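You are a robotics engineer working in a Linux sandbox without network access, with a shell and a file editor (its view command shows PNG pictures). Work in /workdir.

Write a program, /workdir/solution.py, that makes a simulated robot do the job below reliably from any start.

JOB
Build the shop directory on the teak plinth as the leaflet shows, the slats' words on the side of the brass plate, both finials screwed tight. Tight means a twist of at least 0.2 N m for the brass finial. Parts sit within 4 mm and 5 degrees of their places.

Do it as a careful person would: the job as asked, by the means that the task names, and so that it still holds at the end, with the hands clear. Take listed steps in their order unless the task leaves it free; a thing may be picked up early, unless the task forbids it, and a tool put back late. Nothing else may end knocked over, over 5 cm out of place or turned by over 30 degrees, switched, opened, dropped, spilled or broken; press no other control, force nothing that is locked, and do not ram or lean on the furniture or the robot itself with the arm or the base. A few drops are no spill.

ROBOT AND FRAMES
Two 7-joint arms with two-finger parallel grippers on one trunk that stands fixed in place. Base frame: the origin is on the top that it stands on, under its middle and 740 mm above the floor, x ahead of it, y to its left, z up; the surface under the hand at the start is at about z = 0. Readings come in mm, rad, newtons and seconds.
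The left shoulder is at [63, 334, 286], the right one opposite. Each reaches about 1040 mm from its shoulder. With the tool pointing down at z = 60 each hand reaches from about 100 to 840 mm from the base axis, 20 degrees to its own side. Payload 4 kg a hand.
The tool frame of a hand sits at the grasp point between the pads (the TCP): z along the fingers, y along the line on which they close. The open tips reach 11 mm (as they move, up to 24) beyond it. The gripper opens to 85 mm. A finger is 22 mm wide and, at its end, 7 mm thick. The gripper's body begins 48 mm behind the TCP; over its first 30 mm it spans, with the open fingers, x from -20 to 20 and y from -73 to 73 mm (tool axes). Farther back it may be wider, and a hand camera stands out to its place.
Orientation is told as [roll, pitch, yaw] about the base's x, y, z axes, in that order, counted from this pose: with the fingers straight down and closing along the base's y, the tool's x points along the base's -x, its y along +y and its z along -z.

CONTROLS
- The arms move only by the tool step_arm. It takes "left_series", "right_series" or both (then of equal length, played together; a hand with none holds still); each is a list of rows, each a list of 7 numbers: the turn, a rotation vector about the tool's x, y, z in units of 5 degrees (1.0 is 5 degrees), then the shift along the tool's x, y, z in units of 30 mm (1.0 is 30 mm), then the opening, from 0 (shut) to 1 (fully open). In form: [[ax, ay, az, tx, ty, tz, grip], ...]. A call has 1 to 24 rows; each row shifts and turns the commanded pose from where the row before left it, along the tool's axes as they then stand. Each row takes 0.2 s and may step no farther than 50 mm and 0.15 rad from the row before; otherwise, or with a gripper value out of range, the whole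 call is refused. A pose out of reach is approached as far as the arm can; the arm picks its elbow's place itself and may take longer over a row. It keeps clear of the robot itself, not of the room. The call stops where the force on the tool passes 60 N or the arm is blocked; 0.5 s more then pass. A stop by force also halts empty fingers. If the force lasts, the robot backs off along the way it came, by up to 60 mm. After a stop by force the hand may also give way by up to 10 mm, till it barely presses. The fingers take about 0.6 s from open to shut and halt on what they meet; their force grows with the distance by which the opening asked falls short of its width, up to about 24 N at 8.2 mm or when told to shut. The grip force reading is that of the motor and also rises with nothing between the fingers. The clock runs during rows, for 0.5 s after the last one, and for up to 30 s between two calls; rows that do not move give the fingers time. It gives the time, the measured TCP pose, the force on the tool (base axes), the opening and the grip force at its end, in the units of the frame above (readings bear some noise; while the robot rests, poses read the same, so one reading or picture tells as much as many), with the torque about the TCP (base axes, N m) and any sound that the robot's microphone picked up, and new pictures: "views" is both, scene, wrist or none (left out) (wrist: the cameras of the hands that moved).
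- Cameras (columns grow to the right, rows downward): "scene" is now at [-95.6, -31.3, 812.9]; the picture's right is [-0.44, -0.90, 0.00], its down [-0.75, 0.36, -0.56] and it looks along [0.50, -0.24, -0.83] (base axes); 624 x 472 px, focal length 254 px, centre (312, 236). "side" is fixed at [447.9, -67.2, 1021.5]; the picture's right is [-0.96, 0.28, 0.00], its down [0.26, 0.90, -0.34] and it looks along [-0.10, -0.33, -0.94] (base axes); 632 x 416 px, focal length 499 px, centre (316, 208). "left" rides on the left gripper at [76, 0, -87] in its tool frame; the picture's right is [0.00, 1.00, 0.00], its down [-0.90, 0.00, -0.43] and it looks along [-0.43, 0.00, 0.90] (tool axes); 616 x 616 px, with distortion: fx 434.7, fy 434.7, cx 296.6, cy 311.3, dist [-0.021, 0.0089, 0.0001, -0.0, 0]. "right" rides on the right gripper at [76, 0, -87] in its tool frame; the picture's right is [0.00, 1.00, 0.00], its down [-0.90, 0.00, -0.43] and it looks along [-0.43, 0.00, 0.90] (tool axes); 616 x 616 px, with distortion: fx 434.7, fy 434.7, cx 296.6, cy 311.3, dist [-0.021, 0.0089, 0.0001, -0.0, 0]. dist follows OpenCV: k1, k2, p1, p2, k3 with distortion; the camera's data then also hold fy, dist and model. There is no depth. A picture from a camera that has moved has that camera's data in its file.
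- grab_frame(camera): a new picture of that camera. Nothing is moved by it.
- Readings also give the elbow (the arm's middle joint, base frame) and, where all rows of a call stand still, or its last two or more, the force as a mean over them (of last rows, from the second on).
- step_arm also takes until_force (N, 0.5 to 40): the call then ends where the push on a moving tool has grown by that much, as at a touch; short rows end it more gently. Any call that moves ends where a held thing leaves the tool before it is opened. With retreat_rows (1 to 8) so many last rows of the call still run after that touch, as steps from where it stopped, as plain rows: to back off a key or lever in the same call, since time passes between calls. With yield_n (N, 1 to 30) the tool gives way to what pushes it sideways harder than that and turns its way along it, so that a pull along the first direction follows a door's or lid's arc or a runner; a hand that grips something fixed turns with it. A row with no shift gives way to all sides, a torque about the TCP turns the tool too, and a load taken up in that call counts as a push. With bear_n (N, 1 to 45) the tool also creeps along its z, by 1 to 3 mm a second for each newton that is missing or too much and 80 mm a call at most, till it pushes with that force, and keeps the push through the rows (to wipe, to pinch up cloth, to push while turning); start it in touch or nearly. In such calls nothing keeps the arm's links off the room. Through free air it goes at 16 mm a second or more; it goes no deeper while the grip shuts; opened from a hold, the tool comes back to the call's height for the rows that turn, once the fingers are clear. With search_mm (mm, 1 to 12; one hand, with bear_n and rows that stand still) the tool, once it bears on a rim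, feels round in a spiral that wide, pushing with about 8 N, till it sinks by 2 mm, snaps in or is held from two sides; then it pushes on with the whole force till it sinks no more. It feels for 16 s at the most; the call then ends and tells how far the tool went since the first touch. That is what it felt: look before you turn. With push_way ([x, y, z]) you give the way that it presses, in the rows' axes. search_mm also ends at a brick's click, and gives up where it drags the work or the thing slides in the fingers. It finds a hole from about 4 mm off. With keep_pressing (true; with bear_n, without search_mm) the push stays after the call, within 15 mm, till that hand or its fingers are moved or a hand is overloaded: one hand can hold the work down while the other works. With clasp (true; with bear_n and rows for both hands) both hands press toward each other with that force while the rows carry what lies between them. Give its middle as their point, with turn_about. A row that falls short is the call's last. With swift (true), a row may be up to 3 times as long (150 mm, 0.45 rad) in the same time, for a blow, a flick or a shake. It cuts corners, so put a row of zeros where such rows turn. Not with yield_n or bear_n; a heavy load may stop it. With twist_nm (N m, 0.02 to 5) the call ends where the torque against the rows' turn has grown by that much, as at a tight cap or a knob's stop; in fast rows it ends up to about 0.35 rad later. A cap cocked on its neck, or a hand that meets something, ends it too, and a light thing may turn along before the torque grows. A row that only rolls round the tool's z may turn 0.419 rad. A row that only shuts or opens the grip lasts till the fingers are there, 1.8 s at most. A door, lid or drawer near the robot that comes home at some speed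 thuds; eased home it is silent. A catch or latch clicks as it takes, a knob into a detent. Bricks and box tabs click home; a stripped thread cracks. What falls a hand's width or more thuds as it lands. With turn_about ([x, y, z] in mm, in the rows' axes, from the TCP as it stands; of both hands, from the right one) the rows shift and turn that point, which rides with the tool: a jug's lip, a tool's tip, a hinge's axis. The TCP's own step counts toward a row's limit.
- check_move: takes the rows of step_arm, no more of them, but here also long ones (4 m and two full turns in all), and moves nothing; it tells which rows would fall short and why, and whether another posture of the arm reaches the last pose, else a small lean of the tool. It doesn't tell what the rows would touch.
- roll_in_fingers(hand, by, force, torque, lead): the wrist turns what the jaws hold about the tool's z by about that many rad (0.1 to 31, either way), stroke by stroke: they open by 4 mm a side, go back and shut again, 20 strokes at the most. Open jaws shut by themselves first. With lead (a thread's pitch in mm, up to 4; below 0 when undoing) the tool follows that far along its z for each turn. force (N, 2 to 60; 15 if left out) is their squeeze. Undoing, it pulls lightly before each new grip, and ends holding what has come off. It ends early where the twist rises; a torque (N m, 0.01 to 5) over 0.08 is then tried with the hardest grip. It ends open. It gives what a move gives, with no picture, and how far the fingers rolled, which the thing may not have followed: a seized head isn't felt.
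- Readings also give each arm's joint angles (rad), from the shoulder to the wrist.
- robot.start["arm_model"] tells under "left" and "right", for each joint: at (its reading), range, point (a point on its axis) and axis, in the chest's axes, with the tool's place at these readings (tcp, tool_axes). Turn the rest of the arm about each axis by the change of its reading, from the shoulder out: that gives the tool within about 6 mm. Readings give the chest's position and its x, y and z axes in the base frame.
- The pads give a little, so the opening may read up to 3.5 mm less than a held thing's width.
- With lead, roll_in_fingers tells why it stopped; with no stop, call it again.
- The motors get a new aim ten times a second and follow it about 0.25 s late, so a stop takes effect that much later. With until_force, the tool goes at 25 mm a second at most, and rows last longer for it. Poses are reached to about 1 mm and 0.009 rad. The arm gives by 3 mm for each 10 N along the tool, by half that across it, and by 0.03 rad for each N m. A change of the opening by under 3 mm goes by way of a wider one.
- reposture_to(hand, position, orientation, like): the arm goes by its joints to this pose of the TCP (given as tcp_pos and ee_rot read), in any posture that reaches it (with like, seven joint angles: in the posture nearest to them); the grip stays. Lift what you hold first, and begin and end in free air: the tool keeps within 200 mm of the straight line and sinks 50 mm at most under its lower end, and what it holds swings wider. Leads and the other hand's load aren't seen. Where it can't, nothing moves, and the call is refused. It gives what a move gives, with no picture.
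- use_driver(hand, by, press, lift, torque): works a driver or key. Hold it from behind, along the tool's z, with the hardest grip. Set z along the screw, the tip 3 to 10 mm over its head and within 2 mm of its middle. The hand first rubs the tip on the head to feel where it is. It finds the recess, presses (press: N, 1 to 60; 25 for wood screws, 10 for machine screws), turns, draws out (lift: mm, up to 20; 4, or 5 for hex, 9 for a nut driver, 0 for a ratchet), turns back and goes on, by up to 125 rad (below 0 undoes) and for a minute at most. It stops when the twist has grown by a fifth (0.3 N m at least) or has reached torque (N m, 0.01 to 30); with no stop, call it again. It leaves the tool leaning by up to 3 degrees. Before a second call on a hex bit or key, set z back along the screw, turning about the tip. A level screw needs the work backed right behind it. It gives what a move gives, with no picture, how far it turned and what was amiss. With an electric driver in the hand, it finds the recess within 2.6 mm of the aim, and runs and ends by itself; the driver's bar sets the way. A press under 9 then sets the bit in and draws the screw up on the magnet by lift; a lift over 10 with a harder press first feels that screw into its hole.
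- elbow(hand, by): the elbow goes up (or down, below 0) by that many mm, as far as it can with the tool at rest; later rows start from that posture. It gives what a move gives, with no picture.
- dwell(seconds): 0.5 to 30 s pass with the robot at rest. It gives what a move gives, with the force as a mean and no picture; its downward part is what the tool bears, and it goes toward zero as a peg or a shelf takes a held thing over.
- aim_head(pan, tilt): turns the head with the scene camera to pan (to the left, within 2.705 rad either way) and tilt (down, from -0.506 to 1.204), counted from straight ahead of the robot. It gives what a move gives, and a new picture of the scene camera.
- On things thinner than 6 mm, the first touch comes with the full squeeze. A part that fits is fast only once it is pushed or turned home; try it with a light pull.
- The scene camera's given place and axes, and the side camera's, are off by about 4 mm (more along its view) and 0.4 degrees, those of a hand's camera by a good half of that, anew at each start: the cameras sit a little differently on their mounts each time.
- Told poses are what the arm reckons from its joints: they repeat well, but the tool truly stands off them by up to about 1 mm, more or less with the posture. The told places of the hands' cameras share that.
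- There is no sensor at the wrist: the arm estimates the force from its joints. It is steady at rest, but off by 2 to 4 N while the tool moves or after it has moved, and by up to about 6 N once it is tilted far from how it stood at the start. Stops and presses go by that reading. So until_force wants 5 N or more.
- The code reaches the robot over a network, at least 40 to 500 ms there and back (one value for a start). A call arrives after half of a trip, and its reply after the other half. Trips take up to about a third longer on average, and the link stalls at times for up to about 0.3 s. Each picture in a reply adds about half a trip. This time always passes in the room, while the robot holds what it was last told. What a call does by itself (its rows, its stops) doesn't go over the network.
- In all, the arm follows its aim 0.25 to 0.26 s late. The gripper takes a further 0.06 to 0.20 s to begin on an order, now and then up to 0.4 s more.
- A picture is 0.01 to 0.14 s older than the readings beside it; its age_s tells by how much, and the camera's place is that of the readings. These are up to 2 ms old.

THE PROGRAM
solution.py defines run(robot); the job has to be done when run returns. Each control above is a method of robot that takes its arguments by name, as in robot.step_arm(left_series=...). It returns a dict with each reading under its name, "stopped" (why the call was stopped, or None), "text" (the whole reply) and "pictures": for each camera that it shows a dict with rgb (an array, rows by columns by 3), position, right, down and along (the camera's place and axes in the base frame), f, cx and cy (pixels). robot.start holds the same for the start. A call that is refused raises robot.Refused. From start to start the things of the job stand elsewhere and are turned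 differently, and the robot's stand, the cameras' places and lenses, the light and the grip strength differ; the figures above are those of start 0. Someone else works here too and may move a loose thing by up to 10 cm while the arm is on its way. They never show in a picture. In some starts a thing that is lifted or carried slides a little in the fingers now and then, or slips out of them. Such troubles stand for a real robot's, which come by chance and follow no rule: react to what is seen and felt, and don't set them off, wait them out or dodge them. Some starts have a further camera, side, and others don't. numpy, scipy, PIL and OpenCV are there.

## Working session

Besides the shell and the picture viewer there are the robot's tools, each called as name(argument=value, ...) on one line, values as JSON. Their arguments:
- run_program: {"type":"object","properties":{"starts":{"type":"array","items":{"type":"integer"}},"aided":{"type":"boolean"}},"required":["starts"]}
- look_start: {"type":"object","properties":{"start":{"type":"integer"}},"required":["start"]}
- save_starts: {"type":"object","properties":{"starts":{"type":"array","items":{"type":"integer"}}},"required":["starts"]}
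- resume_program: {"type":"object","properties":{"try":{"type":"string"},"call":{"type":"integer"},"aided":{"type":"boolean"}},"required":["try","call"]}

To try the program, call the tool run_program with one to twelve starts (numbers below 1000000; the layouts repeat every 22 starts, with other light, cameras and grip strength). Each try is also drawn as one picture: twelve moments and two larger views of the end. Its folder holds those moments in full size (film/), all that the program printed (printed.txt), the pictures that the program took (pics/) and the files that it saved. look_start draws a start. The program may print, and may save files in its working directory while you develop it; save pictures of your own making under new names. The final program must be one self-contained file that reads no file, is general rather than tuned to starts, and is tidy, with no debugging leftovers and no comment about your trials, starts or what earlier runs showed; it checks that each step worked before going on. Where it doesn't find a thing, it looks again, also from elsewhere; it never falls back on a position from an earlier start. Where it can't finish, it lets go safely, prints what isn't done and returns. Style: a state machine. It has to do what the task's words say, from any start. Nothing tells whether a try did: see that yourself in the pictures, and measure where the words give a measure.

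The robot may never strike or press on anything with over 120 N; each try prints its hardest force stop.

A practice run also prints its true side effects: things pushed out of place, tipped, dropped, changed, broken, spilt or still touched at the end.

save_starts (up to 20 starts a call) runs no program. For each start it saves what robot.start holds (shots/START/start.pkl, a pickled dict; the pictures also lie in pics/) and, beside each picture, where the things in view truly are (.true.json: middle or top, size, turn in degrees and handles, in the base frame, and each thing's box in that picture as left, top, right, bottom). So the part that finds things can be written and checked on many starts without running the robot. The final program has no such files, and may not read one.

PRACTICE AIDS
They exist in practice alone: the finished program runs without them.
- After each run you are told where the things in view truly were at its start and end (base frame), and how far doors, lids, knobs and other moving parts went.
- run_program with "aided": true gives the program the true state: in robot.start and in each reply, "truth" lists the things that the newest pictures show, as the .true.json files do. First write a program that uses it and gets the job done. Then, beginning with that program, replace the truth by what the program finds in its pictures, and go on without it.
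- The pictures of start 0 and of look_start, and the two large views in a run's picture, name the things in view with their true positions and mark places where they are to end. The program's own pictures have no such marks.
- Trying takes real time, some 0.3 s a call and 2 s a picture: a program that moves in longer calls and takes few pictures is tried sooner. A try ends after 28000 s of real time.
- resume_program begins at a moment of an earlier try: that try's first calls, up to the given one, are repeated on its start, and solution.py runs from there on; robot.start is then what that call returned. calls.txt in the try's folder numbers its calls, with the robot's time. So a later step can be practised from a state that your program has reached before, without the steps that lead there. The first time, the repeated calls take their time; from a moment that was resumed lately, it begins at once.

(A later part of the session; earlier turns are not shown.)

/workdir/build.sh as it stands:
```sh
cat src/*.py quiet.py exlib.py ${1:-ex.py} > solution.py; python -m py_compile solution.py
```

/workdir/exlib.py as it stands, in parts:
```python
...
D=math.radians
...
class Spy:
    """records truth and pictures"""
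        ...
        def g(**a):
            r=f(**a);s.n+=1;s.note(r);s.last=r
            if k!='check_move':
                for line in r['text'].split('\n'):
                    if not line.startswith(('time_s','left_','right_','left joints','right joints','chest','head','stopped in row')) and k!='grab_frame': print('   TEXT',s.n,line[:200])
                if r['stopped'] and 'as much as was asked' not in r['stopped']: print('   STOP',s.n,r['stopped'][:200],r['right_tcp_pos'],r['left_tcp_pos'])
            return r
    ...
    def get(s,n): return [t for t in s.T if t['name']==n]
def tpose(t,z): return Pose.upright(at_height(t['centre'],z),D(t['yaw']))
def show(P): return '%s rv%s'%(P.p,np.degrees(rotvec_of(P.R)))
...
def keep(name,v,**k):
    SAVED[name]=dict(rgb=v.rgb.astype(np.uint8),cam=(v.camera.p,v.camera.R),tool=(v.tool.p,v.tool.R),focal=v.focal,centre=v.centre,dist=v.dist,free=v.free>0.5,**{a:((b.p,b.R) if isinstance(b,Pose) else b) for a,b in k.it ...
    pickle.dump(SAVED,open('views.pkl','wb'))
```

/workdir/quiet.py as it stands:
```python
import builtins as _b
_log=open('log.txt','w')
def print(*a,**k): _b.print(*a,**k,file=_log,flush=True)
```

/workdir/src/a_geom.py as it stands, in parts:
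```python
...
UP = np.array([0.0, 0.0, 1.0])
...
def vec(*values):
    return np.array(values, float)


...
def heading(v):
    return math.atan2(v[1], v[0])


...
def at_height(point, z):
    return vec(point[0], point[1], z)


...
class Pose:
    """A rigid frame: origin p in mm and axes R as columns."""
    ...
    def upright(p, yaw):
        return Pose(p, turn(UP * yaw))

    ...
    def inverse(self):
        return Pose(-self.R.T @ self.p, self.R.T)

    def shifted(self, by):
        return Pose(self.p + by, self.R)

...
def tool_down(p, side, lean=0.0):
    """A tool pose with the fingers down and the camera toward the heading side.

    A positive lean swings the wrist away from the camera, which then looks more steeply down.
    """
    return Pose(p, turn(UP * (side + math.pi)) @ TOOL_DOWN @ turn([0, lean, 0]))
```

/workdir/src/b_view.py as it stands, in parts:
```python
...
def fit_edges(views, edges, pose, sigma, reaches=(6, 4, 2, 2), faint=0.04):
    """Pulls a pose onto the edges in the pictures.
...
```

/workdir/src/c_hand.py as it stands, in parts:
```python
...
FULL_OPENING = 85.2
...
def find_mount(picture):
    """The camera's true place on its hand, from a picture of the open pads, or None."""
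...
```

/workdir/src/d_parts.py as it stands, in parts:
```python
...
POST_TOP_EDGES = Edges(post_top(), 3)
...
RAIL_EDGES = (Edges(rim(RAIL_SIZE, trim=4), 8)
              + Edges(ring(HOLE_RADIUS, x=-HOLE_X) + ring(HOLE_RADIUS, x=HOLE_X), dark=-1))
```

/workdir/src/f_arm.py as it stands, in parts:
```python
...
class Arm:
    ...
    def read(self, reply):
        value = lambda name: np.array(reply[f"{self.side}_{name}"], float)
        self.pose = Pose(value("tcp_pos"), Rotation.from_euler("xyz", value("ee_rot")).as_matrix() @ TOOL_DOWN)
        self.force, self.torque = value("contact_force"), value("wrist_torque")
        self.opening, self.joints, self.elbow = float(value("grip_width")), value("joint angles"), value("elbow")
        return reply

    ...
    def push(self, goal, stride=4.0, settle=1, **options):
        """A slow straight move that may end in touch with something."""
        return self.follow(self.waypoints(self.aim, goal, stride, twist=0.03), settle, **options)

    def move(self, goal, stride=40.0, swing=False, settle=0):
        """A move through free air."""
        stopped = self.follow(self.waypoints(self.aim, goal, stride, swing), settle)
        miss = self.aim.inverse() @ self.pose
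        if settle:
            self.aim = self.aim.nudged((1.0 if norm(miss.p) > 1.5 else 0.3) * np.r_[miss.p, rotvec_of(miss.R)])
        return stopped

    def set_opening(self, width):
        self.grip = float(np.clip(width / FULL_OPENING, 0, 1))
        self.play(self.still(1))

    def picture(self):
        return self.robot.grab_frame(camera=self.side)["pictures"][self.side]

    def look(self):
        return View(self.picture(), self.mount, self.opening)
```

run_program(starts=[2,5,7,9], aided=true)

```text
start 2: the program ran to its end; ended at 396 s after 261 calls; force stops 0; side effects: none; picture: runs/013_start2/film.png
truly, at the start (base frame, mm): teak plinth middle [321.0, -377.0, 20.0], turned -26.0 degrees; top rail middle [458.0, -694.0, 7.0], turned -28.0 degrees; grooved post middle [643.0, -520.0, 112.0], turned -45.0 degrees; grooved post middle [700.0, -577.0, 112.0], turned -45.0 degrees; name slat middle [135.0, -92.0, 21.0], turned -50.0 degrees; name slat middle [71.0, -146.0, 21.0], turned -50.0 degrees; name slat middle [232.0, -10.0, 21.0], turned -50.0 degrees; name slat middle [167.0, -65.0, 21.0], turned -50.0 degrees; name slat middle [103.0, -119.0, 21.0], turned -50.0 degrees; name slat middle [200.0, -37.0, 21.0], turned -50.0 degrees; brass finial middle [503.0, -531.0, 12.0], turned -78.0 degrees; brass finial middle [541.0, -463.0, 12.0], turned -19.0 degrees; directory leaflet middle [595.0, -248.0, 133.0], turned -44.0 degrees; post holder middle [672.0, -549.0, 16.0], turned -45.0 degrees; slat holder middle [151.0, -78.0, 9.0], turned -50.0 degrees
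truly, at the end (base frame, mm): teak plinth middle [321.0, -377.0, 20.0], turned -26.0 degrees; top rail middle [458.0, -694.0, 7.0], turned -28.0 degrees; grooved post middle [250.0, -342.0, 115.0], turned -26.0 degrees; grooved post middle [392.0, -410.0, 115.0], turned 154.0 degrees; name slat middle [322.0, -376.0, 52.0], turned -25.0 degrees; name slat middle [322.0, -376.0, 78.0], turned -26.0 degrees; name slat middle [322.0, -376.0, 104.0], turned -26.0 degrees; name slat middle [321.0, -376.0, 130.0], turned -26.0 degrees; name slat middle [325.0, -377.0, 182.0], turned -26.0 degrees; name slat middle [322.0, -192.0, 3.0], turned -52.0 degrees; brass finial middle [503.0, -531.0, 12.0], turned -78.0 degrees; brass finial middle [541.0, -463.0, 12.0], turned -19.0 degrees; slat holder middle [153.0, -77.0, 9.0], turned -50.0 degrees; directory leaflet middle [595.0, -248.0, 133.0], turned -44.0 degrees; reflective tape roll middle [269.0, 241.0, 13.0], turned -45.0 degrees; touch-up tin middle [-124.0, 117.0, 8.0], turned -45.0 degrees

start 5: the program ran to its end; ended at 451 s after 269 calls; force stops 0; side effects: none; picture: runs/013_start5/film.png
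truly, at the start (base frame, mm): teak plinth middle [381.0, -387.0, 20.0], turned -60.0 degrees; top rail middle [415.0, -685.0, 7.0], turned -61.0 degrees; grooved post middle [658.0, -468.0, 112.0], turned -44.0 degrees; grooved post middle [716.0, -523.0, 112.0], turned -44.0 degrees; name slat middle [86.0, -116.0, 21.0], turned -39.0 degrees; name slat middle [33.0, -182.0, 21.0], turned -39.0 degrees; name slat middle [165.0, -18.0, 21.0], turned -39.0 degrees; name slat middle [113.0, -84.0, 21.0], turned -39.0 degrees; name slat middle [60.0, -149.0, 21.0], turned -39.0 degrees; name slat middle [139.0, -51.0, 21.0], turned -39.0 degrees; brass finial middle [537.0, -533.0, 12.0], turned -42.0 degrees; brass finial middle [504.0, -587.0, 12.0], turned -24.0 degrees; directory leaflet middle [530.0, -165.0, 133.0], turned -47.0 degrees; post holder middle [687.0, -495.0, 16.0], turned -44.0 degrees
truly, at the end (base frame, mm): teak plinth middle [381.0, -387.0, 20.0], turned -60.0 degrees; top rail middle [415.0, -685.0, 7.0], turned -61.0 degrees; grooved post middle [342.0, -318.0, 115.0], turned -60.0 degrees; grooved post middle [421.0, -455.0, 115.0], turned 120.0 degrees; name slat middle [382.0, -387.0, 52.0], turned -60.0 degrees; name slat middle [382.0, -387.0, 78.0], turned -60.0 degrees; name slat middle [382.0, -387.0, 104.0], turned -60.0 degrees; name slat middle [381.0, -386.0, 130.0], turned -60.0 degrees; name slat middle [381.0, -386.0, 156.0], turned -60.0 degrees; name slat middle [382.0, -387.0, 182.0], turned -60.0 degrees; brass finial middle [537.0, -533.0, 12.0], turned -42.0 degrees; brass finial middle [504.0, -587.0, 12.0], turned -24.0 degrees; slat holder middle [99.0, -100.0, 9.0], turned -39.0 degrees; reflective tape roll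 middle [269.0, 240.0, 13.0], turned -45.0 degrees; touch-up tin middle [-124.0, 117.0, 8.0], turned -45.0 degrees; directory leaflet middle [530.0, -165.0, 133.0], turned -47.0 degrees

start 7: the program ran to its end; ended at 475 s after 274 calls; force stops 0; side effects: none; picture: runs/013_start7/film.png
truly, at the start (base frame, mm): teak plinth middle [387.0, -417.0, 20.0], turned -40.0 degrees; top rail middle [467.0, -657.0, 7.0], turned -42.0 degrees; grooved post middle [631.0, -566.0, 112.0], turned -47.0 degrees; grooved post middle [685.0, -624.0, 112.0], turned -47.0 degrees; name slat middle [82.0, -122.0, 21.0], turned -43.0 degrees; name slat middle [24.0, -184.0, 21.0], turned -43.0 degrees; name slat middle [168.0, -30.0, 21.0], turned -43.0 degrees; name slat middle [111.0, -92.0, 21.0], turned -43.0 degrees; name slat middle [53.0, -153.0, 21.0], turned -43.0 degrees; name slat middle [139.0, -61.0, 21.0], turned -43.0 degrees; brass finial middle [349.0, -561.0, 12.0], turned -42.0 degrees; brass finial middle [587.0, -508.0, 12.0], turned -41.0 degrees; directory leaflet middle [597.0, -234.0, 133.0], turned -49.0 degrees; post holder middle [658.0, -595.0, 16.0], turned -47.0 degrees
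truly, at the end (base frame, mm): teak plinth middle [387.0, -417.0, 20.0], turned -40.0 degrees; top rail middle [467.0, -657.0, 7.0], turned -42.0 degrees; grooved post middle [327.0, -366.0, 115.0], turned -40.0 degrees; grooved post middle [449.0, -467.0, 115.0], turned 140.0 degrees; name slat middle [388.0, -416.0, 52.0], turned -40.0 degrees; name slat middle [388.0, -417.0, 78.0], turned -40.0 degrees; name slat middle [388.0, -417.0, 104.0], turned -39.0 degrees; name slat middle [388.0, -416.0, 130.0], turned -40.0 degrees; name slat middle [388.0, -417.0, 156.0], turned -39.0 degrees; name slat middle [388.0, -417.0, 182.0], turned -40.0 degrees; brass finial middle [349.0, -561.0, 12.0], turned -42.0 degrees; brass finial middle [587.0, -508.0, 12.0], turned -41.0 degrees; slat holder middle [97.0, -107.0, 9.0], turned -43.0 degrees; touch-up tin middle [-124.0, 117.0, 8.0], turned -45.0 degrees; reflective tape roll middle [269.0, 241.0, 13.0], turned -45.0 degrees; directory leaflet middle [597.0, -234.0, 133.0], turned -49.0 degrees

start 9: the program ran to its end; ended at 126 s after 70 calls; force stops 0; side effects: none; picture: runs/013_start9/film.png
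truly, at the start (base frame, mm): teak plinth middle [315.0, -363.0, 20.0], turned -16.0 degrees; top rail middle [509.0, -632.0, 7.0], turned -32.0 degrees; grooved post middle [604.0, -456.0, 112.0], turned -73.0 degrees; grooved post middle [628.0, -532.0, 112.0], turned -73.0 degrees; name slat middle [163.0, -67.0, 21.0], turned -39.0 degrees; name slat middle [110.0, -132.0, 21.0], turned -39.0 degrees; name slat middle [243.0, 30.0, 21.0], turned -39.0 degrees; name slat middle [190.0, -35.0, 21.0], turned -39.0 degrees; name slat middle [137.0, -100.0, 21.0], turned -39.0 degrees; name slat middle [217.0, -2.0, 21.0], turned -39.0 degrees; brass finial middle [363.0, -567.0, 12.0], turned -39.0 degrees; brass finial middle [600.0, -616.0, 12.0], turned -38.0 degrees; directory leaflet middle [498.0, -162.0, 133.0], turned -40.0 degrees; post holder middle [616.0, -494.0, 16.0], turned -73.0 degrees
truly, at the end (base frame, mm): teak plinth middle [315.0, -363.0, 20.0], turned -16.0 degrees; top rail middle [509.0, -632.0, 7.0], turned -32.0 degrees; grooved post middle [240.0, -341.0, 115.0], turned -16.0 degrees; grooved post middle [391.0, -385.0, 115.0], turned 164.0 degrees; name slat middle [349.0, -164.0, 13.0], turned -40.0 degrees; name slat middle [110.0, -132.0, 21.0], turned -39.0 degrees; name slat middle [243.0, 30.0, 21.0], turned -39.0 degrees; name slat middle [190.0, -35.0, 21.0], turned -39.0 degrees; name slat middle [137.0, -100.0, 21.0], turned -39.0 degrees; name slat middle [216.0, -2.0, 21.0], turned -39.0 degrees; brass finial middle [363.0, -567.0, 12.0], turned -39.0 degrees; brass finial middle [600.0, -616.0, 12.0], turned -38.0 degrees; slat holder middle [177.0, -51.0, 9.0], turned -39.0 degrees; reflective tape roll middle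 [269.0, 240.0, 13.0], turned -45.0 degrees; directory leaflet middle [506.0, -156.0, 133.0], turned -42.0 degrees; touch-up tin middle [-124.0, 117.0, 8.0], turned -45.0 degrees
```

```bash
cd /workdir && head -70 runs/013_start2/log.txt; grep -E "TEXT|STOP|LOST|DONE" runs/013_start{5,7,9}/log.txt | cut -c1-220 | head -30
```

```text
plinth [ 321.14 -375.73   38.74] rv[  0.     0.   -25.73] 0.9375
post [ 643.89 -519.92  194.11] rv[  0.     0.   -45.44] 0.90625
   13 over [ 253.7 -333.1  217.6] short [-0.15  0.43  0.69] F [-0.3 -0.6 -2.4] w 22.0
held [ -1.68   0.21 -12.56] rv[ 127.56 -126.78   -0.52] 0.98 pl [ 322.25 -375.8    38.74] rv[  0.    0.  -25.8] 0.94
   16 in [ 250.6 -343.4  209.5] short [0.22 0.   0.33] F [-0.6 -0.1 -3.5] w 22.0
   17 home [ 250.9 -343.2  183.2] short [0.52 0.2  4.03] F [-1.1  0.3  5.7] w 22.0
   TEXT 22 right hand out of reach, approached as far as the arm can: row 16 (row 16: joint 4 at its end (1 is at the shoulder); short by 5.0 mm and 0.0 rad)
post [ 700.16 -577.    194.28] rv[  0.     0.   -45.29] 0.96875
   30 over [ 389.8 -418.4  216.6] short [-0.2  -0.23 -0.11] F [ 1.7 -1.3 -2.9] w 22.0
held [ -1.45   0.15 -12.61] rv[ 127.12 -127.43   -0.17] 0.91 pl [ 321.07 -376.73   38.37] rv[  0.     0.   -25.77] 0.75
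   33 in [ 393.3 -409.   208.5] short [ 0.37  0.27 -0.26] F [-1.4  0.  -3.5] w 22.0
   34 home [ 393.6 -408.7  183.4] short [0.67 0.57 4.64] F [-1.6 -1.3  5.8] w 22.0
POSTS DONE 38
blue offsets [0, -20, -40, -55]
slat [-1.67  0.93 -0.17] rv[0.   0.   0.18] 1.0
   51 lshut [134.2 -89.9  44.1] short [-0.4   0.    0.22] F [-0.9 -0.1  0.5] w 6.0
   53 lover [ 329.5 -149.7   84.9] short [-0.05  0.06 -0.07] F [ 0.2 -1.8  1.7] w 6.0
   56 ldown [ 330.  -149.8   36.1] short [ 0.44 -0.02  0.83] F [1.1 0.2 2.6] w 6.0
spot [1.35 0.6  0.2 ] rv[0.   0.   0.17] 1.0
   66 rshut [ 354.2 -178.3   35.2] short [-0.24 -0.1  -0.67] F [ 0.4  0.  -1.1] w 6.0
   69 rover [ 353.4 -392.1  263.4] short [-0.06  0.19  0.02] F [ 0.5 -0.8 -3. ] w 6.0
held [-35.87  -0.32   9.07] rv[179.94  -0.07  -0.18] [-35.83  -0.     9.53] rv[179.94  -0.07   0.05] 1.0
top [-79.  -0. 158.] rv[0. 0. 0.] 0.0
top [ 78.41   0.78 157.95] rv[  -0.     -0.   -179.91] 0.9333333333333333
   73 in [ 353.5 -391.6  224.8] short [ 0.21  0.1  -0.09] F [-0.4 -0.5 -1.9] w 6.0
   76 down False [ 353.7 -391.8  112.3] short [ 0.41 -0.1   0.3 ] F [-0.2  1.1 -0.6] w 6.0
[([322.0, -376.0, 52.0], 0)]
yellow offsets [0, -20, -40, -55]
slat [-1.62  0.74 -0.01] rv[0.   0.   0.15] 1.0
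   90 lshut [  70.3 -144.3   44.2] short [-0.16 -0.01  0.17] F [1.1 0.5 1.7] w 6.0
   92 lover [ 329.5 -149.7   84.5] short [-0.19  0.22 -0.35] F [-0.9 -0.5 -0.4] w 6.0
   95 ldown [ 329.3 -150.    36.2] short [-0.47  0.02  0.99] F [ 0.3 -0.2  3.9] w 6.0
spot [0.99 0.21 0.03] rv[0.   0.   0.03] 1.0
   105 rshut [ 353.8 -178.    35.2] short [-0.11  0.13 -0.58] F [ 1.2 -0.5 -0.6] w 6.0
   108 rover [ 353.  -392.8  262.8] short [-0.34 -0.3  -0.4 ] F [ 0.4 -0.1 -1.2] w 6.0
held [-35.78   0.02   9.06] rv[-180.      0.03   -0.27] [-35.87   0.01   8.65] rv[-180.      0.03    0.05] 1.0
top [-79.  -0. 158.] rv[0. 0. 0.] 0.0
top [ 78.71   0.75 157.93] rv[  -0.     -0.   -179.97] 0.9354838709677419
   112 in [ 354.1 -391.7  223.4] short [ 0.62  0.07 -0.57] F [-0.9  0.5 -1.3] w 6.0
   115 down False [ 353.6 -391.4  110.9] short [ 0.12  0.37 -1.1 ] F [ 0.6 -0.3 -0.8] w 6.0
[([322.0, -376.0, 52.0], 0), ([322.0, -376.0, 78.0], 0)]
green offsets [0, -20, -40, -55]
slat [-1.25  0.06 -0.22] rv[0.   0.   0.22] 1.0
   129 lshut [230.7  -9.1  44. ] short [-0.38 -0.06  0.16] F [-0.5 -1.1  1.7] w 6.0
   131 lover [ 329.9 -149.5   84.5] short [ 0.31  0.41 -0.35] F [0.6 1.  0.4] w 6.0
   134 ldown [ 329.3 -150.2   36. ] short [-0.16 -0.11  0.78] F [ 0.2 -0.2  1.1] w 6.0
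spot [1.34 0.02 0.05] rv[ 0.    0.   -0.53] 1.0
   144 rshut [ 353.5 -178.5   35.3] short [-0.21  0.21 -0.56] F [ 1.1  0.8 -0.5] w 6.0
   147 rover [ 353.3 -392.3  262.4] short [-0.13  0.05 -0.68] F [ 0.1 -0.4 -1.8] w 6.0
held [-35.6   -0.19   9.25] rv[-179.83   -0.38   -0.  ] [-36.18  -0.28   9.4 ] rv[-179.83   -0.38   -0.1 ] 0.8888888888888888
top [-79.  -0. 158.] rv[0. 0. 0.] 0.0
top [ 78.75   0.92 157.97] rv[  -0.     -0.   -179.92] 0.967741935483871
   151 in [ 353.8 -392.   224. ] short [ 0.03 -0.12 -0.8 ] F [-0.2  1.9 -0.6] w 6.0
   153 down False [ 354.  -392.3  126.7] short [ 0.23 -0.42  0.7 ] F [ 1.7 -0.8 -3. ] w 6.0
[([322.0, -376.0, 52.0], 0), ([322.0, -376.0, 78.0], 0), ([322.0, -376.0, 104.0], 0)]
white offsets [0, -20, -40, -55]
slat [-1.39  0.99 -0.08] rv[0.   0.   0.17] 1.0
   167 lshut [166.8 -63.7  43.9] short [-0.04 -0.28 -0.01] F [ 0.1 -2.1  0.3] w 6.0
   169 lover [ 330.  -150.6   85. ] short [ 0.04 -0.14  0.  ] F [ 0.  -0.6  0. ] w 6.0
   172 ldown [ 329.3 -150.6   36.1] short [-0.64 -0.2   1.12] F [0.3 0.4 2.1] w 6.0
spot [ 1.03 -0.43  0.23] rv[0.   0.   0.03] 1.0
   182 rshut [ 353.6 -178.4   35.8] short [ 0.08  0.13 -0.3 ] F [-0.3  0.8 -1.4] w 6.0
   185 rover [ 352.9 -392.5  263. ] short [-0.41 -0.09 -0.26] F [ 2.  -0.8 -1. ] w 6.0
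held [-35.93   0.32   9.42] rv[-180.      0.23   -0.36] [-35.94   0.13   8.99] rv[-180.      0.23   -0.09] 0.8888888888888888
top [-79.  -0. 158.] rv[0. 0. 0.] 0.0
top [ 78.76   0.77 157.91] rv[  -0.     -0.   -179.89] 1.0
   189 in [ 354.  -391.9  224.2] short [ 0.43 -0.15 -0.15] F [ 1.2 -0.2 -1.5] w 6.0
   191 down False [ 354.  -391.7  152.6] short [0.43 0.05 0.6 ] F [ 1.  -0.6  1.4] w 6.0
[([322.0, -376.0, 52.0], 0), ([322.0, -376.0, 78.0], 0), ([322.0, -376.0, 104.0], 0), ([322.0, -377.0, 130.0], 0)]
red offsets [0, -20, -40, -55]
runs/013_start5/log.txt:POSTS DONE 37
runs/013_start5/log.txt:SLATS DONE 269
runs/013_start7/log.txt:   TEXT 21 right hand out of reach, approached as far as the arm can: row 14 (row 14: joint 4 at its end (1 is at the shoulder); short by 11.0 mm and 0.0 rad)
runs/013_start7/log.txt:POSTS DONE 42
runs/013_start7/log.txt:SLATS DONE 274
runs/013_start9/log.txt:POSTS DONE 39
runs/013_start9/log.txt:   STOP 69 stopped in row 10 (right hand): the held thing left the tool; the commanded pose is now the measured one [358.9, -173.1, 217.1] [147.3, 57.9, 198.6]
runs/013_start9/log.txt:LOST
```

```bash
cd /workdir && sed -n 71,86p runs/013_start2/log.txt; echo; tail -12 runs/013_start9/log.txt; grep -h "^held\|^top" runs/013_start{5,7}/log.txt | grep -v "158.\] rv\[0" | cut -c1-130 | head -32
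```

```text
slat [-1.61  0.85 -0.19] rv[0.   0.   0.17] 1.0
   205 lshut [ 103.  -117.1   43.8] short [0.3  0.03 0.06] F [-1.  -0.1  2.3] w 6.0
   207 lover [ 330.5 -149.4   85.7] short [0.08 0.34 0.49] F [-0.2  0.4 -0.2] w 6.0
   210 ldown [ 330.3 -150.    36. ] short [-0.08 -0.12  1.01] F [-0.9 -0.8  2.5] w 6.0
spot [1.04 0.88 0.1 ] rv[ 0.    0.   -0.49] 1.0
   220 rshut [ 354.1 -178.    36. ] short [-0.1   0.   -0.07] F [ 1.4  0.3 -0.9] w 6.0
   223 rover [ 353.1 -392.7  263.3] short [-0.27 -0.23 -0.05] F [ 1.6 -1.2 -2.3] w 6.0
held [-35.89  -0.12   9.97] rv[-179.89    0.03    0.18] [-36.92   0.05   9.95] rv[-179.89    0.03    0.24] 1.0
top [-79.  -0. 158.] rv[0. 0. 0.] 0.0
top [ 78.7    0.69 157.88] rv[  0.     0.   179.94] 0.90625
   227 in [ 355.4 -391.8  230. ] short [0.95 0.41 4.84] F [-1.4  0.2  9.9] w 6.0
   229 down True [ 355.4 -392.3  216.6] short [0. 0. 0.] F [1.2 1.1 2.2] w 6.0
[([322.0, -376.0, 52.0], 0), ([322.0, -376.0, 78.0], 0), ([322.0, -376.0, 104.0], 0), ([321.0, -376.0, 130.0], 0), ([325.0, -377.0, 182.0], 22)]
black offsets [0, -20, -40, -55]
slat [-1.3   0.13 -0.26] rv[0.   0.   0.18] 0.8076923076923077
   243 lshut [200.  -35.5  43.5] short [ 0.49  0.32 -0.2 ] F [-0.3 -1.6  0.5] w 6.0

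   35 home [ 391.3 -384.5  183. ] short [ 0.6  -0.48  4.27] F [0.1 0.  7.5] w 21.8
POSTS DONE 39
blue offsets [0, -20, -40, -55]
slat [-0.12 -1.24  0.02] rv[ 0.    0.   -0.41] 0.9423076923076923
   52 lshut [162.1 -66.9  43.8] short [-0.02  0.69 -0.12] F [1.  1.3 1.8] w 5.9
   54 lover [ 329.8 -149.3   84.8] short [-0.12 -0.2  -0.14] F [ 0.3 -0.3  0.9] w 5.9
   57 ldown [ 330.  -149.5   35.7] short [ 0.03 -0.49  0.92] F [-0.1 -0.6  4.4] w 5.9
spot [-0.31  0.64  0.37] rv[0.   0.   0.11] 1.0
   67 rshut [ 359.1 -171.9   35.6] short [ 1.9  1.5 -1.4] F [0.1 0.4 0.1] w 5.9
   STOP 69 stopped in row 10 (right hand): the held thing left the tool; the commanded pose is now the measured one [358.9, -173.1, 217.1] [147.3, 57.9, 198.6]
   70 rover [ 348.6 -373.   263.4] short [-0.43  0.08 -0.11] F [-0.2  1.1 -0.5] w 0.0
LOST
held [ -1.35   0.05 -12.26] rv[ 127.22 -126.84   -0.33] 0.96 pl [ 381.89 -386.3    38.46] rv[  0.     0.   -60.12] 0.94
held [ -0.27   0.44 -12.91] rv[-127.29  127.16    0.41] 0.89 pl [ 380.58 -386.73   38.8 ] rv[  0.     0.   -60.14] 0.79
held [-35.9    0.65   9.86] rv[179.77  -0.48   0.27] [-35.68   0.39  10.09] rv[179.77  -0.48   0.4 ] 0.75
top [ 78.79   0.6  157.81] rv[  -0.    -0.  -179.9] 0.84375
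held [-36.24  -0.41   9.24] rv[-180.     -0.3     0.18] [-35.94  -0.24   9.66] rv[-180.     -0.3    -0.01] 0.8181818181818182
top [ 78.6    0.83 157.58] rv[  -0.     -0.   -179.99] 0.96875
held [-35.09  -0.24   9.67] rv[179.88   0.39   0.18] [-35.27  -0.29   9.86] rv[179.88   0.39   0.28] 0.7777777777777778
top [ 78.75   0.67 157.41] rv[  -0.     -0.   -179.77] 0.8387096774193549
held [-35.18   0.18   9.89] rv[180.    -0.05  -0.27] [-34.51   0.03   9.49] rv[180.    -0.05  -0.47] 0.8181818181818182
top [ 78.75   0.94 157.19] rv[  0.     0.   179.93] 0.9666666666666667
held [-35.43   0.09   9.62] rv[-179.77    0.11    0.18] [-35.22   0.11   9.96] rv[-179.77    0.11   -0.07] 0.9090909090909091
top [ 78.52   0.74 156.99] rv[  0.    0.  179.8] 0.967741935483871
held [-36.02   0.2    9.12] rv[-179.83   -0.26   -0.18] [-35.92  -0.12   9.19] rv[-179.83   -0.26   -0.25] 1.0
top [ 78.68   0.69 156.85] rv[  -0.    -0.  -179.9] 0.96875
held [ -1.03   0.05 -11.96] rv[ 127.2  -126.93   -0.13] 0.93 pl [ 388.48 -416.74   38.68] rv[  0.     0.   -39.75] 0.97
held [ -0.33   0.02 -12.81] rv[ 127.43 -126.87    0.1 ] 0.91 pl [ 387.8  -417.49   38.31] rv[  0.     0.   -39.66] 0.72
held [ -0.15   0.09 -12.88] rv[-127.6   126.94   -0.22] 0.95 pl [ 387.65 -417.46   38.2 ] rv[  0.     0.   -39.66] 0.75
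held [-36.07   0.79  10.1 ] rv[-179.88    0.41   -0.36] [-36.56   0.31  10.41] rv[-179.88    0.41   -0.54] 0.7
top [ 78.26   0.72 157.9 ] rv[  -0.     -0.   -179.63] 0.9310344827586207
held [-36.53  -0.    10.26] rv[179.71   0.09  -0.  ] [-36.74   0.01  10.44] rv[179.71   0.09   0.06] 1.0
top [ 78.4    0.8  157.86] rv[  -0.     -0.   -179.76] 0.9375
held [-35.39  -0.6   10.54] rv[-180.     -0.19    0.45] [-35.95  -0.13  10.72] rv[-180.     -0.19    0.33] 1.0
top [ 78.38   0.59 157.74] rv[  -0.     -0.   -179.85] 0.9310344827586207
held [-35.57  -0.31  10.04] rv[180.     0.57   0.  ] [-35.57  -0.39   9.89] rv[180.     0.57  -0.09] 0.6666666666666666
top [ 78.37   0.41 157.68] rv[  -0.     -0.   -179.84] 0.9333333333333333
held [-35.71  -0.52  10.18] rv[179.89   0.12  -0.36] [-36.17  -0.04  10.35] rv[179.89   0.12  -0.31] 1.0
top [ 78.04   0.59 157.6 ] rv[  -0.     -0.   -179.62] 0.9333333333333333
held [-35.71   0.09  10.88] rv[-179.89    0.26    0.  ] [-36.11   0.21  11.09] rv[-179.89    0.26   -0.14] 1.0
top [ 78.54   0.62 157.55] rv[  -0.     -0.   -179.48] 0.9285714285714286
```

```bash
cd /workdir && tail -12 runs/013_start2/log.txt | cut -c1-200; cp ex.py ex_slats.py
cat > ex.py <<'E'
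def run(robot):
    print(robot.start.keys())
    if 'arm_model' not in robot.start:
        robot.start['arm_model']={'left':{'point':[0,[63,334,0]]},'right':{'point':[0,[63,-334,0]]}}
    robot=Spy(robot)
    R=Arm(robot,'right');L=Arm(robot,'left')
    def st(tag,a=R):
        print('  ',robot.n,tag,a.pose.p,'short',(a.pose.p-a.aim.p),'F',a.force,'T',a.torque,'w',a.opening)
    def up(a,z,**k): a.move(a.aim.shifted(UP*(z-a.aim.p[2])),**k)
    R.set_opening(86);up(R,330);R.look()
    pl=tpose(robot.get('teak plinth')[0],39)
    tops=[pl@Pose.upright((-79,0,158),0),pl@Pose.upright((79,0,158),math.pi)]
    R.move(tool_down(pl@vec(10,0,290),pl.yaw),swing=True,settle=1)
    pic=R.picture();R.mount=find_mount(pic)
    def look_tops(tag):
        v=R.look();keep(tag,v,pl=pl)
        for i in(0,1):
            P,s=fit_edges([v],POST_TOP_EDGES,tops[i],[2,2,0.3,0,0,.02],(8,5,3,2,2));print(tag,show(pl.inverse()@P),s);tops[i]=Pose(at_height(P.p,197),P.R)
    look_tops('tops')
    # wobble test
    R.set_opening(0);g=tool_down(pl@vec(82-3-11-2,0,158+8+24),pl.yaw);R.move(g.shifted(UP*30));R.move(g,stride=10,settle=1)
    for d in(0,2,3,4,5,6,0):
        R.push(g.shifted(pl.R[:,0]*d),settle=3);v=R.look();P,s=fit_edges([v],POST_TOP_EDGES,tops[1],[2,2,0.3,0,0,.02],(12,8,5,3,2,2));print('wobble',d,R.force@pl.R,(pl.inverse()@P).p,s)
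    up(R,330);R.set_opening(86)
    rail=tpose(robot.get('top rail')[0],14)
    R.move(tool_down(at_height(rail.p,330),rail.yaw),swing=True);R.move(tool_down(at_height(rail.p,170),rail.yaw),settle=1)
    v=R.look();keep('rail',v,rail=rail);rail,s=fit_edges([v],RAIL_EDGES,rail,[2,2,.5,0,0,.02],(5,3,2,2));print('rail',show(rail),s)
    R.set_opening(48);R.move(tool_down(at_height(rail.p,26),rail.yaw),stride=20,settle=1);R.set_opening(0);st('shut');held=R.pose.inverse()@rail
    up(R,290,stride=25)
    mid=Pose.upright((tops[0].p+tops[1].p)/2,heading(tops[1].p-tops[0].p))
    R.move(mid.shifted(UP*60)@held.inverse(),swing=True,stride=25,settle=1)
    def inhand(tag):
        nonlocal held
        v=R.look();keep(tag,v,rail=v.tool@held);P,s=fit_edges([v],RAIL_EDGES,v.tool@held,[2,.3,1,0,0.02,0.003],(10,6,3,2,2));print(tag,show(held),show(v.tool.inverse()@P),s);held=v.tool.inverse()@P
    inhand('held')
    h=mid.shifted(UP*(23+14+3))@held.inverse();R.move(h,stride=10,settle=1);inhand('hover')
    R.push(h.shifted(-UP*9));st('in');inhand('in')
    r=R.push(h.shifted(-UP*29),until_force=10);st('down');inhand('down')
    R.set_opening(48);up(R,330,stride=20);R.set_opening(86)
    print('RAIL DONE',robot.n)
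    for f,sx in zip(robot.get('brass finial'),(-1,1)):
        f=tpose(f,24)
        R.move(tool_down(at_height(f.p,330),pl.yaw),swing=True);R.move(tool_down(at_height(f.p,80),pl.yaw),settle=1)
        keep('fin%d'%sx,R.look(),f=f)
        for yaw in(pl.yaw+D(90),pl.yaw):
            R.set_opening(44);R.move(tool_down(at_height(f.p,26.5),yaw),stride=20,settle=1);R.set_opening(0);st('shut')
        keep('fingrip%d'%sx,R.look(),f=f)
        up(R,290,stride=25)
        stud=mid@vec(sx*82,0,23)
        h=tool_down(stud+UP*(26.5+3),pl.yaw);R.move(h.shifted(UP*30),swing=True,stride=25);R.move(h,stride=10,settle=1);keep('finheld%d'%sx,R.look())
        r=R.push(h.shifted(-UP*10),until_force=6,stride=2);st('touch %s'%r)
        for i in range(5):
            r=robot.roll_in_fingers(hand='right',by=31,force=15,torque=0.3,lead=1.0);R.read(r);R.aim=R.pose;st('roll');print(r['time_s'],R.joints[6],[ (t['centre'],t['yaw'],t['tilt']) for t in robot.get('brass finial')])
            if 'twist' in r['text'] or 'tight' in r['text']: break
        R.grip=R.opening/FULL_OPENING;up(R,330);R.set_opening(86);keep('findone%d'%sx,R.look())
E
sh build.sh
```

```text
[([322.0, -376.0, 52.0], 0), ([322.0, -376.0, 78.0], 0), ([322.0, -376.0, 104.0], 0), ([321.0, -376.0, 130.0], 0), ([325.0, -377.0, 182.0], 22)]
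black offsets [0, -20, -40, -55]
slat [-1.3   0.13 -0.26] rv[0.   0.   0.18] 0.8076923076923077
   243 lshut [200.  -35.5  43.5] short [ 0.49  0.32 -0.2 ] F [-0.3 -1.6  0.5] w 6.0
   245 lover [ 331.8 -148.8   84.9] short [ 0.74  0.55 -0.07] F [ 0.5 -0.1  0.2] w 6.0
   248 ldown [ 331.4 -149.2   35.2] short [0.66 0.38 0.44] F [-0.7  0.4  1. ] w 6.0
spot [ 1.53  1.93 -0.01] rv[0.   0.   0.04] 1.0
   258 rshut [ 354.9 -176.5   35.7] short [-0.48  0.7  -0.2 ] F [ 0.1 -0.3 -2. ] w 6.0
   TEXT 261 heard: thud
   STOP 261 stopped in row 7 (right hand): the held thing left the tool; the commanded pose is now the measured one [367.3, -344.2, 265.1] [142.5, 34.1, 199.8]
   261 rover [ 367.3 -344.2  265.1] short [0. 0. 0.] F [ 1.2 -1.2 -0.9] w 0.0
LOST
```

resume_program(try="013_start5", call=269, aided=true)

```text
start 5: the program ran to its end; ended at 811 s after 87 calls; force stops 0; side effects: none; picture: runs/014_start5/film.png
truly, at the start (base frame, mm): teak plinth middle [381.0, -387.0, 20.0], turned -60.0 degrees; top rail middle [415.0, -685.0, 7.0], turned -61.0 degrees; grooved post middle [658.0, -468.0, 112.0], turned -44.0 degrees; grooved post middle [716.0, -523.0, 112.0], turned -44.0 degrees; name slat middle [86.0, -116.0, 21.0], turned -39.0 degrees; name slat middle [33.0, -182.0, 21.0], turned -39.0 degrees; name slat middle [165.0, -18.0, 21.0], turned -39.0 degrees; name slat middle [113.0, -84.0, 21.0], turned -39.0 degrees; name slat middle [60.0, -149.0, 21.0], turned -39.0 degrees; name slat middle [139.0, -51.0, 21.0], turned -39.0 degrees; brass finial middle [537.0, -533.0, 12.0], turned -42.0 degrees; brass finial middle [504.0, -587.0, 12.0], turned -24.0 degrees; directory leaflet middle [530.0, -165.0, 133.0], turned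 -47.0 degrees; post holder middle [687.0, -495.0, 16.0], turned -44.0 degrees
truly, at the end (base frame, mm): teak plinth middle [381.0, -387.0, 20.0], turned -60.0 degrees; top rail middle [382.0, -387.0, 203.0], turned -61.0 degrees; grooved post middle [342.0, -318.0, 115.0], turned -59.0 degrees; grooved post middle [421.0, -455.0, 115.0], turned 119.0 degrees; name slat middle [382.0, -386.0, 52.0], turned -60.0 degrees; name slat middle [382.0, -386.0, 78.0], turned -60.0 degrees; name slat middle [382.0, -386.0, 104.0], turned -60.0 degrees; name slat middle [382.0, -386.0, 130.0], turned -60.0 degrees; name slat middle [382.0, -386.0, 156.0], turned -60.0 degrees; name slat middle [382.0, -386.0, 182.0], turned -60.0 degrees; brass finial middle [341.0, -315.0, 222.0], turned -62.0 degrees; brass finial middle [512.0, -582.0, 12.0], turned -29.0 degrees; slat holder middle [99.0, -100.0, 9.0], turned -39.0 degrees; reflective tape roll middle [269.0, 240.0, 13.0], turned -45.0 degrees; touch-up tin middle [-124.0, 117.0, 8.0], turned -45.0 degrees; fixings packet middle [-202.0, 39.0, 8.0], turned -37.0 degrees
```

```bash
cd /workdir && cat $(ls -d runs/* | tail -1)/log.txt
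```

```text
dict_keys(['stopped', 'text', 'time_s', 'left_tcp_pos', 'left_ee_rot', 'left_contact_force', 'left_wrist_torque', 'left_grip_width', 'left_grip_force', 'left_joint angles', 'left_elbow', 'right_tcp_pos', 'right_ee_rot', 'right_contact_force', 'right_wrist_torque', 'right_grip_width', 'right_grip_force', 'right_joint angles', 'right_elbow', 'chest position', 'chest axes', 'head pan, tilt', 'taken', 'truth', 'pictures', 'arm_model'])
tops [-79.26   0.72 158.04] rv[ 0.    0.   -0.04] 0.96875
tops [ 78.29   0.25 157.9 ] rv[  0.     0.   179.86] 1.0
wobble 0 [0.14 0.04 1.  ] [ 78.68   0.8  157.99] 0.7083333333333334
wobble 2 [-0.42  0.47  0.5 ] [ 78.64   0.8  157.99] 0.6842105263157895
wobble 3 [-0.82  0.59  0.5 ] [ 79.17   0.65 157.97] 0.7368421052631579
wobble 4 [-1.22 -0.11  0.  ] [ 80.32   0.68 157.96] 0.6842105263157895
wobble 5 [-1.76 -0.25 -0.7 ] [ 81.19   0.7  157.95] 0.6842105263157895
wobble 6 [-3.45  0.03  0.2 ] [ 80.6    0.18 157.96] 0.631578947368421
wobble 0 [-0.1   0.63  0.5 ] [ 78.37   0.78 157.98] 0.7727272727272727
rail [ 414.66 -684.38   13.47] rv[  0.     0.   -61.61] 1.0
   31 shut [ 414.6 -684.    26. ] short [-0.01  0.27  0.03] F [-1.1  0.6  0.7] T [-0.06 -0.28 -0.09] w 27.9
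held [ 0.39  0.1  12.53] rv[-179.89   -0.16    0.18] [ 1.01 -0.04 13.6 ] rv[-179.89   -0.12    0.26] 0.8529411764705882
hover [ 1.01 -0.04 13.6 ] rv[-179.89   -0.12    0.26] [ 1.01 -0.03 13.73] rv[-179.89   -0.11    0.36] 0.8529411764705882
   37 in [ 380.9 -385.7  241.8] short [ 0.22 -0.2   0.2 ] F [-0.4  2.   0.9] T [-0.27 -0.18  0.08] w 27.9
in [ 1.01 -0.03 13.73] rv[-179.89   -0.11    0.36] [ 1.03 -0.03 13.78] rv[-179.88   -0.1     0.4 ] 0.8235294117647058
   39 down [ 381.5 -385.7  224.3] short [ 0.82 -0.2   2.7 ] F [-1.8  0.4  8. ] T [-0.06 -0.36 -0.04] w 27.9
down [ 1.03 -0.03 13.78] rv[-179.88   -0.1     0.4 ] [-0.17 -0.02 13.77] rv[-179.89   -0.09    0.37] 0.8529411764705882
RAIL DONE 43
   49 shut [ 537.4 -533.5   28. ] short [ 0.31 -0.35  1.14] F [-0.6  0.8  1.9] T [-0.31 -0.14 -0.01] w 26.8
   52 shut [ 537.7 -533.7   27.6] short [ 0.49 -0.52  0.83] F [-0.5  0.8 -0.3] T [-0.16 -0.27 -0.16] w 26.8
   58 touch stopped in row 6 (right hand): the force on the tool changed by as much as was asked; the commanded pose now lies on the row's line, as far along as the tool got [ 339.8 -315.5  243.5] short [0. 0. 0.] F [-0.9  0.1  0.9] T [ 0.   -0.19  0.12] w 26.8
   TEXT 59 fingers rolled: 15.708
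   TEXT 59 strokes: 6
   59 roll [ 341.5 -314.2  241.5] short [0. 0. 0.] F [-1.   0.6  1.1] T [-0.09 -0.19 -0.14] w 39.5
603.1 -2.751 [([538.0, -533.0, 12.0], -42.0, 1), ([537.0, -533.0, 276.0], -42.0, 1), ([340.0, -315.0, 264.0], -42.0, 0), ([341.0, -316.0, 226.0], 142.0, 0), ([504.0, -587.0, 12.0], -24.0, 0)]
   TEXT 60 fingers rolled: 15.708
   TEXT 60 strokes: 6
   60 roll [ 343.7 -312.4  239.5] short [0. 0. 0.] F [-1.   1.1  0.5] T [-0.32 -0.2  -0.14] w 39.1
676.3 -2.784 [([538.0, -533.0, 12.0], -42.0, 1), ([537.0, -533.0, 276.0], -42.0, 1), ([340.0, -315.0, 264.0], -42.0, 0), ([341.0, -316.0, 223.0], -37.0, 0), ([504.0, -587.0, 12.0], -24.0, 0)]
   TEXT 61 fingers rolled: 6.51
   TEXT 61 strokes: 5
   TEXT 61 stopped: the twist at the wrist rose to the torque asked for
   STOP 61 the twist at the wrist rose to the torque asked for [342.2, -313.0, 238.7] [115.0, 68.3, 200.7]
   61 roll [ 342.2 -313.   238.7] short [0. 0. 0.] F [-0.3  0.4  0.2] T [-0.05 -0.02 -0.14] w 39.1
725.8 -0.833 [([538.0, -533.0, 12.0], -42.0, 1), ([537.0, -533.0, 276.0], -42.0, 1), ([340.0, -315.0, 264.0], -42.0, 0), ([341.0, -315.0, 222.0], -62.0, 0), ([504.0, -587.0, 12.0], -24.0, 0)]
   70 shut [ 506.  -586.7   27.1] short [-0.   0.  -1.1] F [-0.1  0.9  0.6] T [-0.16 -0.14 -0.06] w 26.8
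   73 shut [ 504.1 -586.9   26.4] short [ 0.1   0.04 -0.07] F [-0.5  1.9  0.7] T [-0.32 -0.18 -0.09] w 26.4
   STOP 75 stopped in row 8 (right hand): the held thing left the tool; the commanded pose is now the measured one [503.7, -587.1, 155.0] [115.0, 68.3, 200.6]
   79 touch stopped in row 6 (right hand): the force on the tool changed by as much as was asked; the commanded pose now lies on the row's line, as far along as the tool got [ 421.9 -457.7  244.3] short [0. 0. 0.] F [0.  0.6 0.1] T [-0.14 -0.11 -0.04] w 0.0
   TEXT 80 fingers rolled: 4.52
   TEXT 80 strokes: 4
   TEXT 80 stopped: it turns too hard, or the strokes slip, at about 0.07 N m
   STOP 80 it turns too hard, or the strokes slip, at about 0.07 N m [422.8, -457.2, 244.1] [115.0, 68.3, 200.7]
   80 roll [ 422.8 -457.2  244.1] short [0. 0. 0.] F [0.3 1.9 1. ] T [-0.2   0.09  0.01] w 12.7
798.1 -0.771 [([538.0, -533.0, 12.0], -42.0, 1), ([537.0, -533.0, 276.0], -42.0, 1), ([340.0, -315.0, 264.0], -42.0, 0), ([341.0, -315.0, 222.0], -62.0, 0), ([512.0, -582.0, 12.0], -29.0, 0)]
   TEXT 81 fingers rolled: 0.0
   TEXT 81 strokes: 0
   TEXT 81 stopped: the jaws are shut, and hold nothing
   STOP 81 the jaws are shut, and hold nothing [422.8, -457.2, 244.2] [115.0, 68.3, 200.7]
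   81 roll [ 422.8 -457.2  244.2] short [0. 0. 0.] F [0.1 1.3 1.3] T [-0.06 -0.03 -0.01] w 0.0
800.6 -0.771 [([538.0, -533.0, 12.0], -42.0, 1), ([537.0, -533.0, 276.0], -42.0, 1), ([340.0, -315.0, 264.0], -42.0, 0), ([341.0, -315.0, 222.0], -62.0, 0), ([512.0, -582.0, 12.0], -29.0, 0)]
   TEXT 82 fingers rolled: 0.0
   TEXT 82 strokes: 0
   TEXT 82 stopped: the jaws are shut, and hold nothing
   STOP 82 the jaws are shut, and hold nothing [422.8, -457.2, 244.2] [115.0, 68.3, 200.7]
   82 roll [ 422.8 -457.2  244.2] short [0. 0. 0.] F [0.1 1.5 1.7] T [-0.1   0.   -0.02] w 0.0
802.8 -0.771 [([538.0, -533.0, 12.0], -42.0, 1), ([537.0, -533.0, 276.0], -42.0, 1), ([340.0, -315.0, 264.0], -42.0, 0), ([341.0, -315.0, 222.0], -62.0, 0), ([512.0, -582.0, 12.0], -29.0, 0)]
   TEXT 83 fingers rolled: 0.0
   TEXT 83 strokes: 0
   TEXT 83 stopped: the jaws are shut, and hold nothing
   STOP 83 the jaws are shut, and hold nothing [422.8, -457.2, 244.2] [115.0, 68.3, 200.7]
   83 roll [ 422.8 -457.2  244.2] short [0. 0. 0.] F [0.  1.4 1.4] T [-0.1  -0.04 -0.03] w 0.0
805.0 -0.771 [([538.0, -533.0, 12.0], -42.0, 1), ([537.0, -533.0, 276.0], -42.0, 1), ([340.0, -315.0, 264.0], -42.0, 0), ([341.0, -315.0, 222.0], -62.0, 0), ([512.0, -582.0, 12.0], -29.0, 0)]
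   TEXT 84 fingers rolled: 0.0
   TEXT 84 strokes: 0
   TEXT 84 stopped: the jaws are shut, and hold nothing
   STOP 84 the jaws are shut, and hold nothing [422.8, -457.2, 244.2] [115.0, 68.3, 200.7]
   84 roll [ 422.8 -457.2  244.2] short [0. 0. 0.] F [0.  1.  1.5] T [-0.07 -0.02 -0.03] w 0.0
807.3 -0.771 [([538.0, -533.0, 12.0], -42.0, 1), ([537.0, -533.0, 276.0], -42.0, 1), ([340.0, -315.0, 264.0], -42.0, 0), ([341.0, -315.0, 222.0], -62.0, 0), ([512.0, -582.0, 12.0], -29.0, 0)]
```

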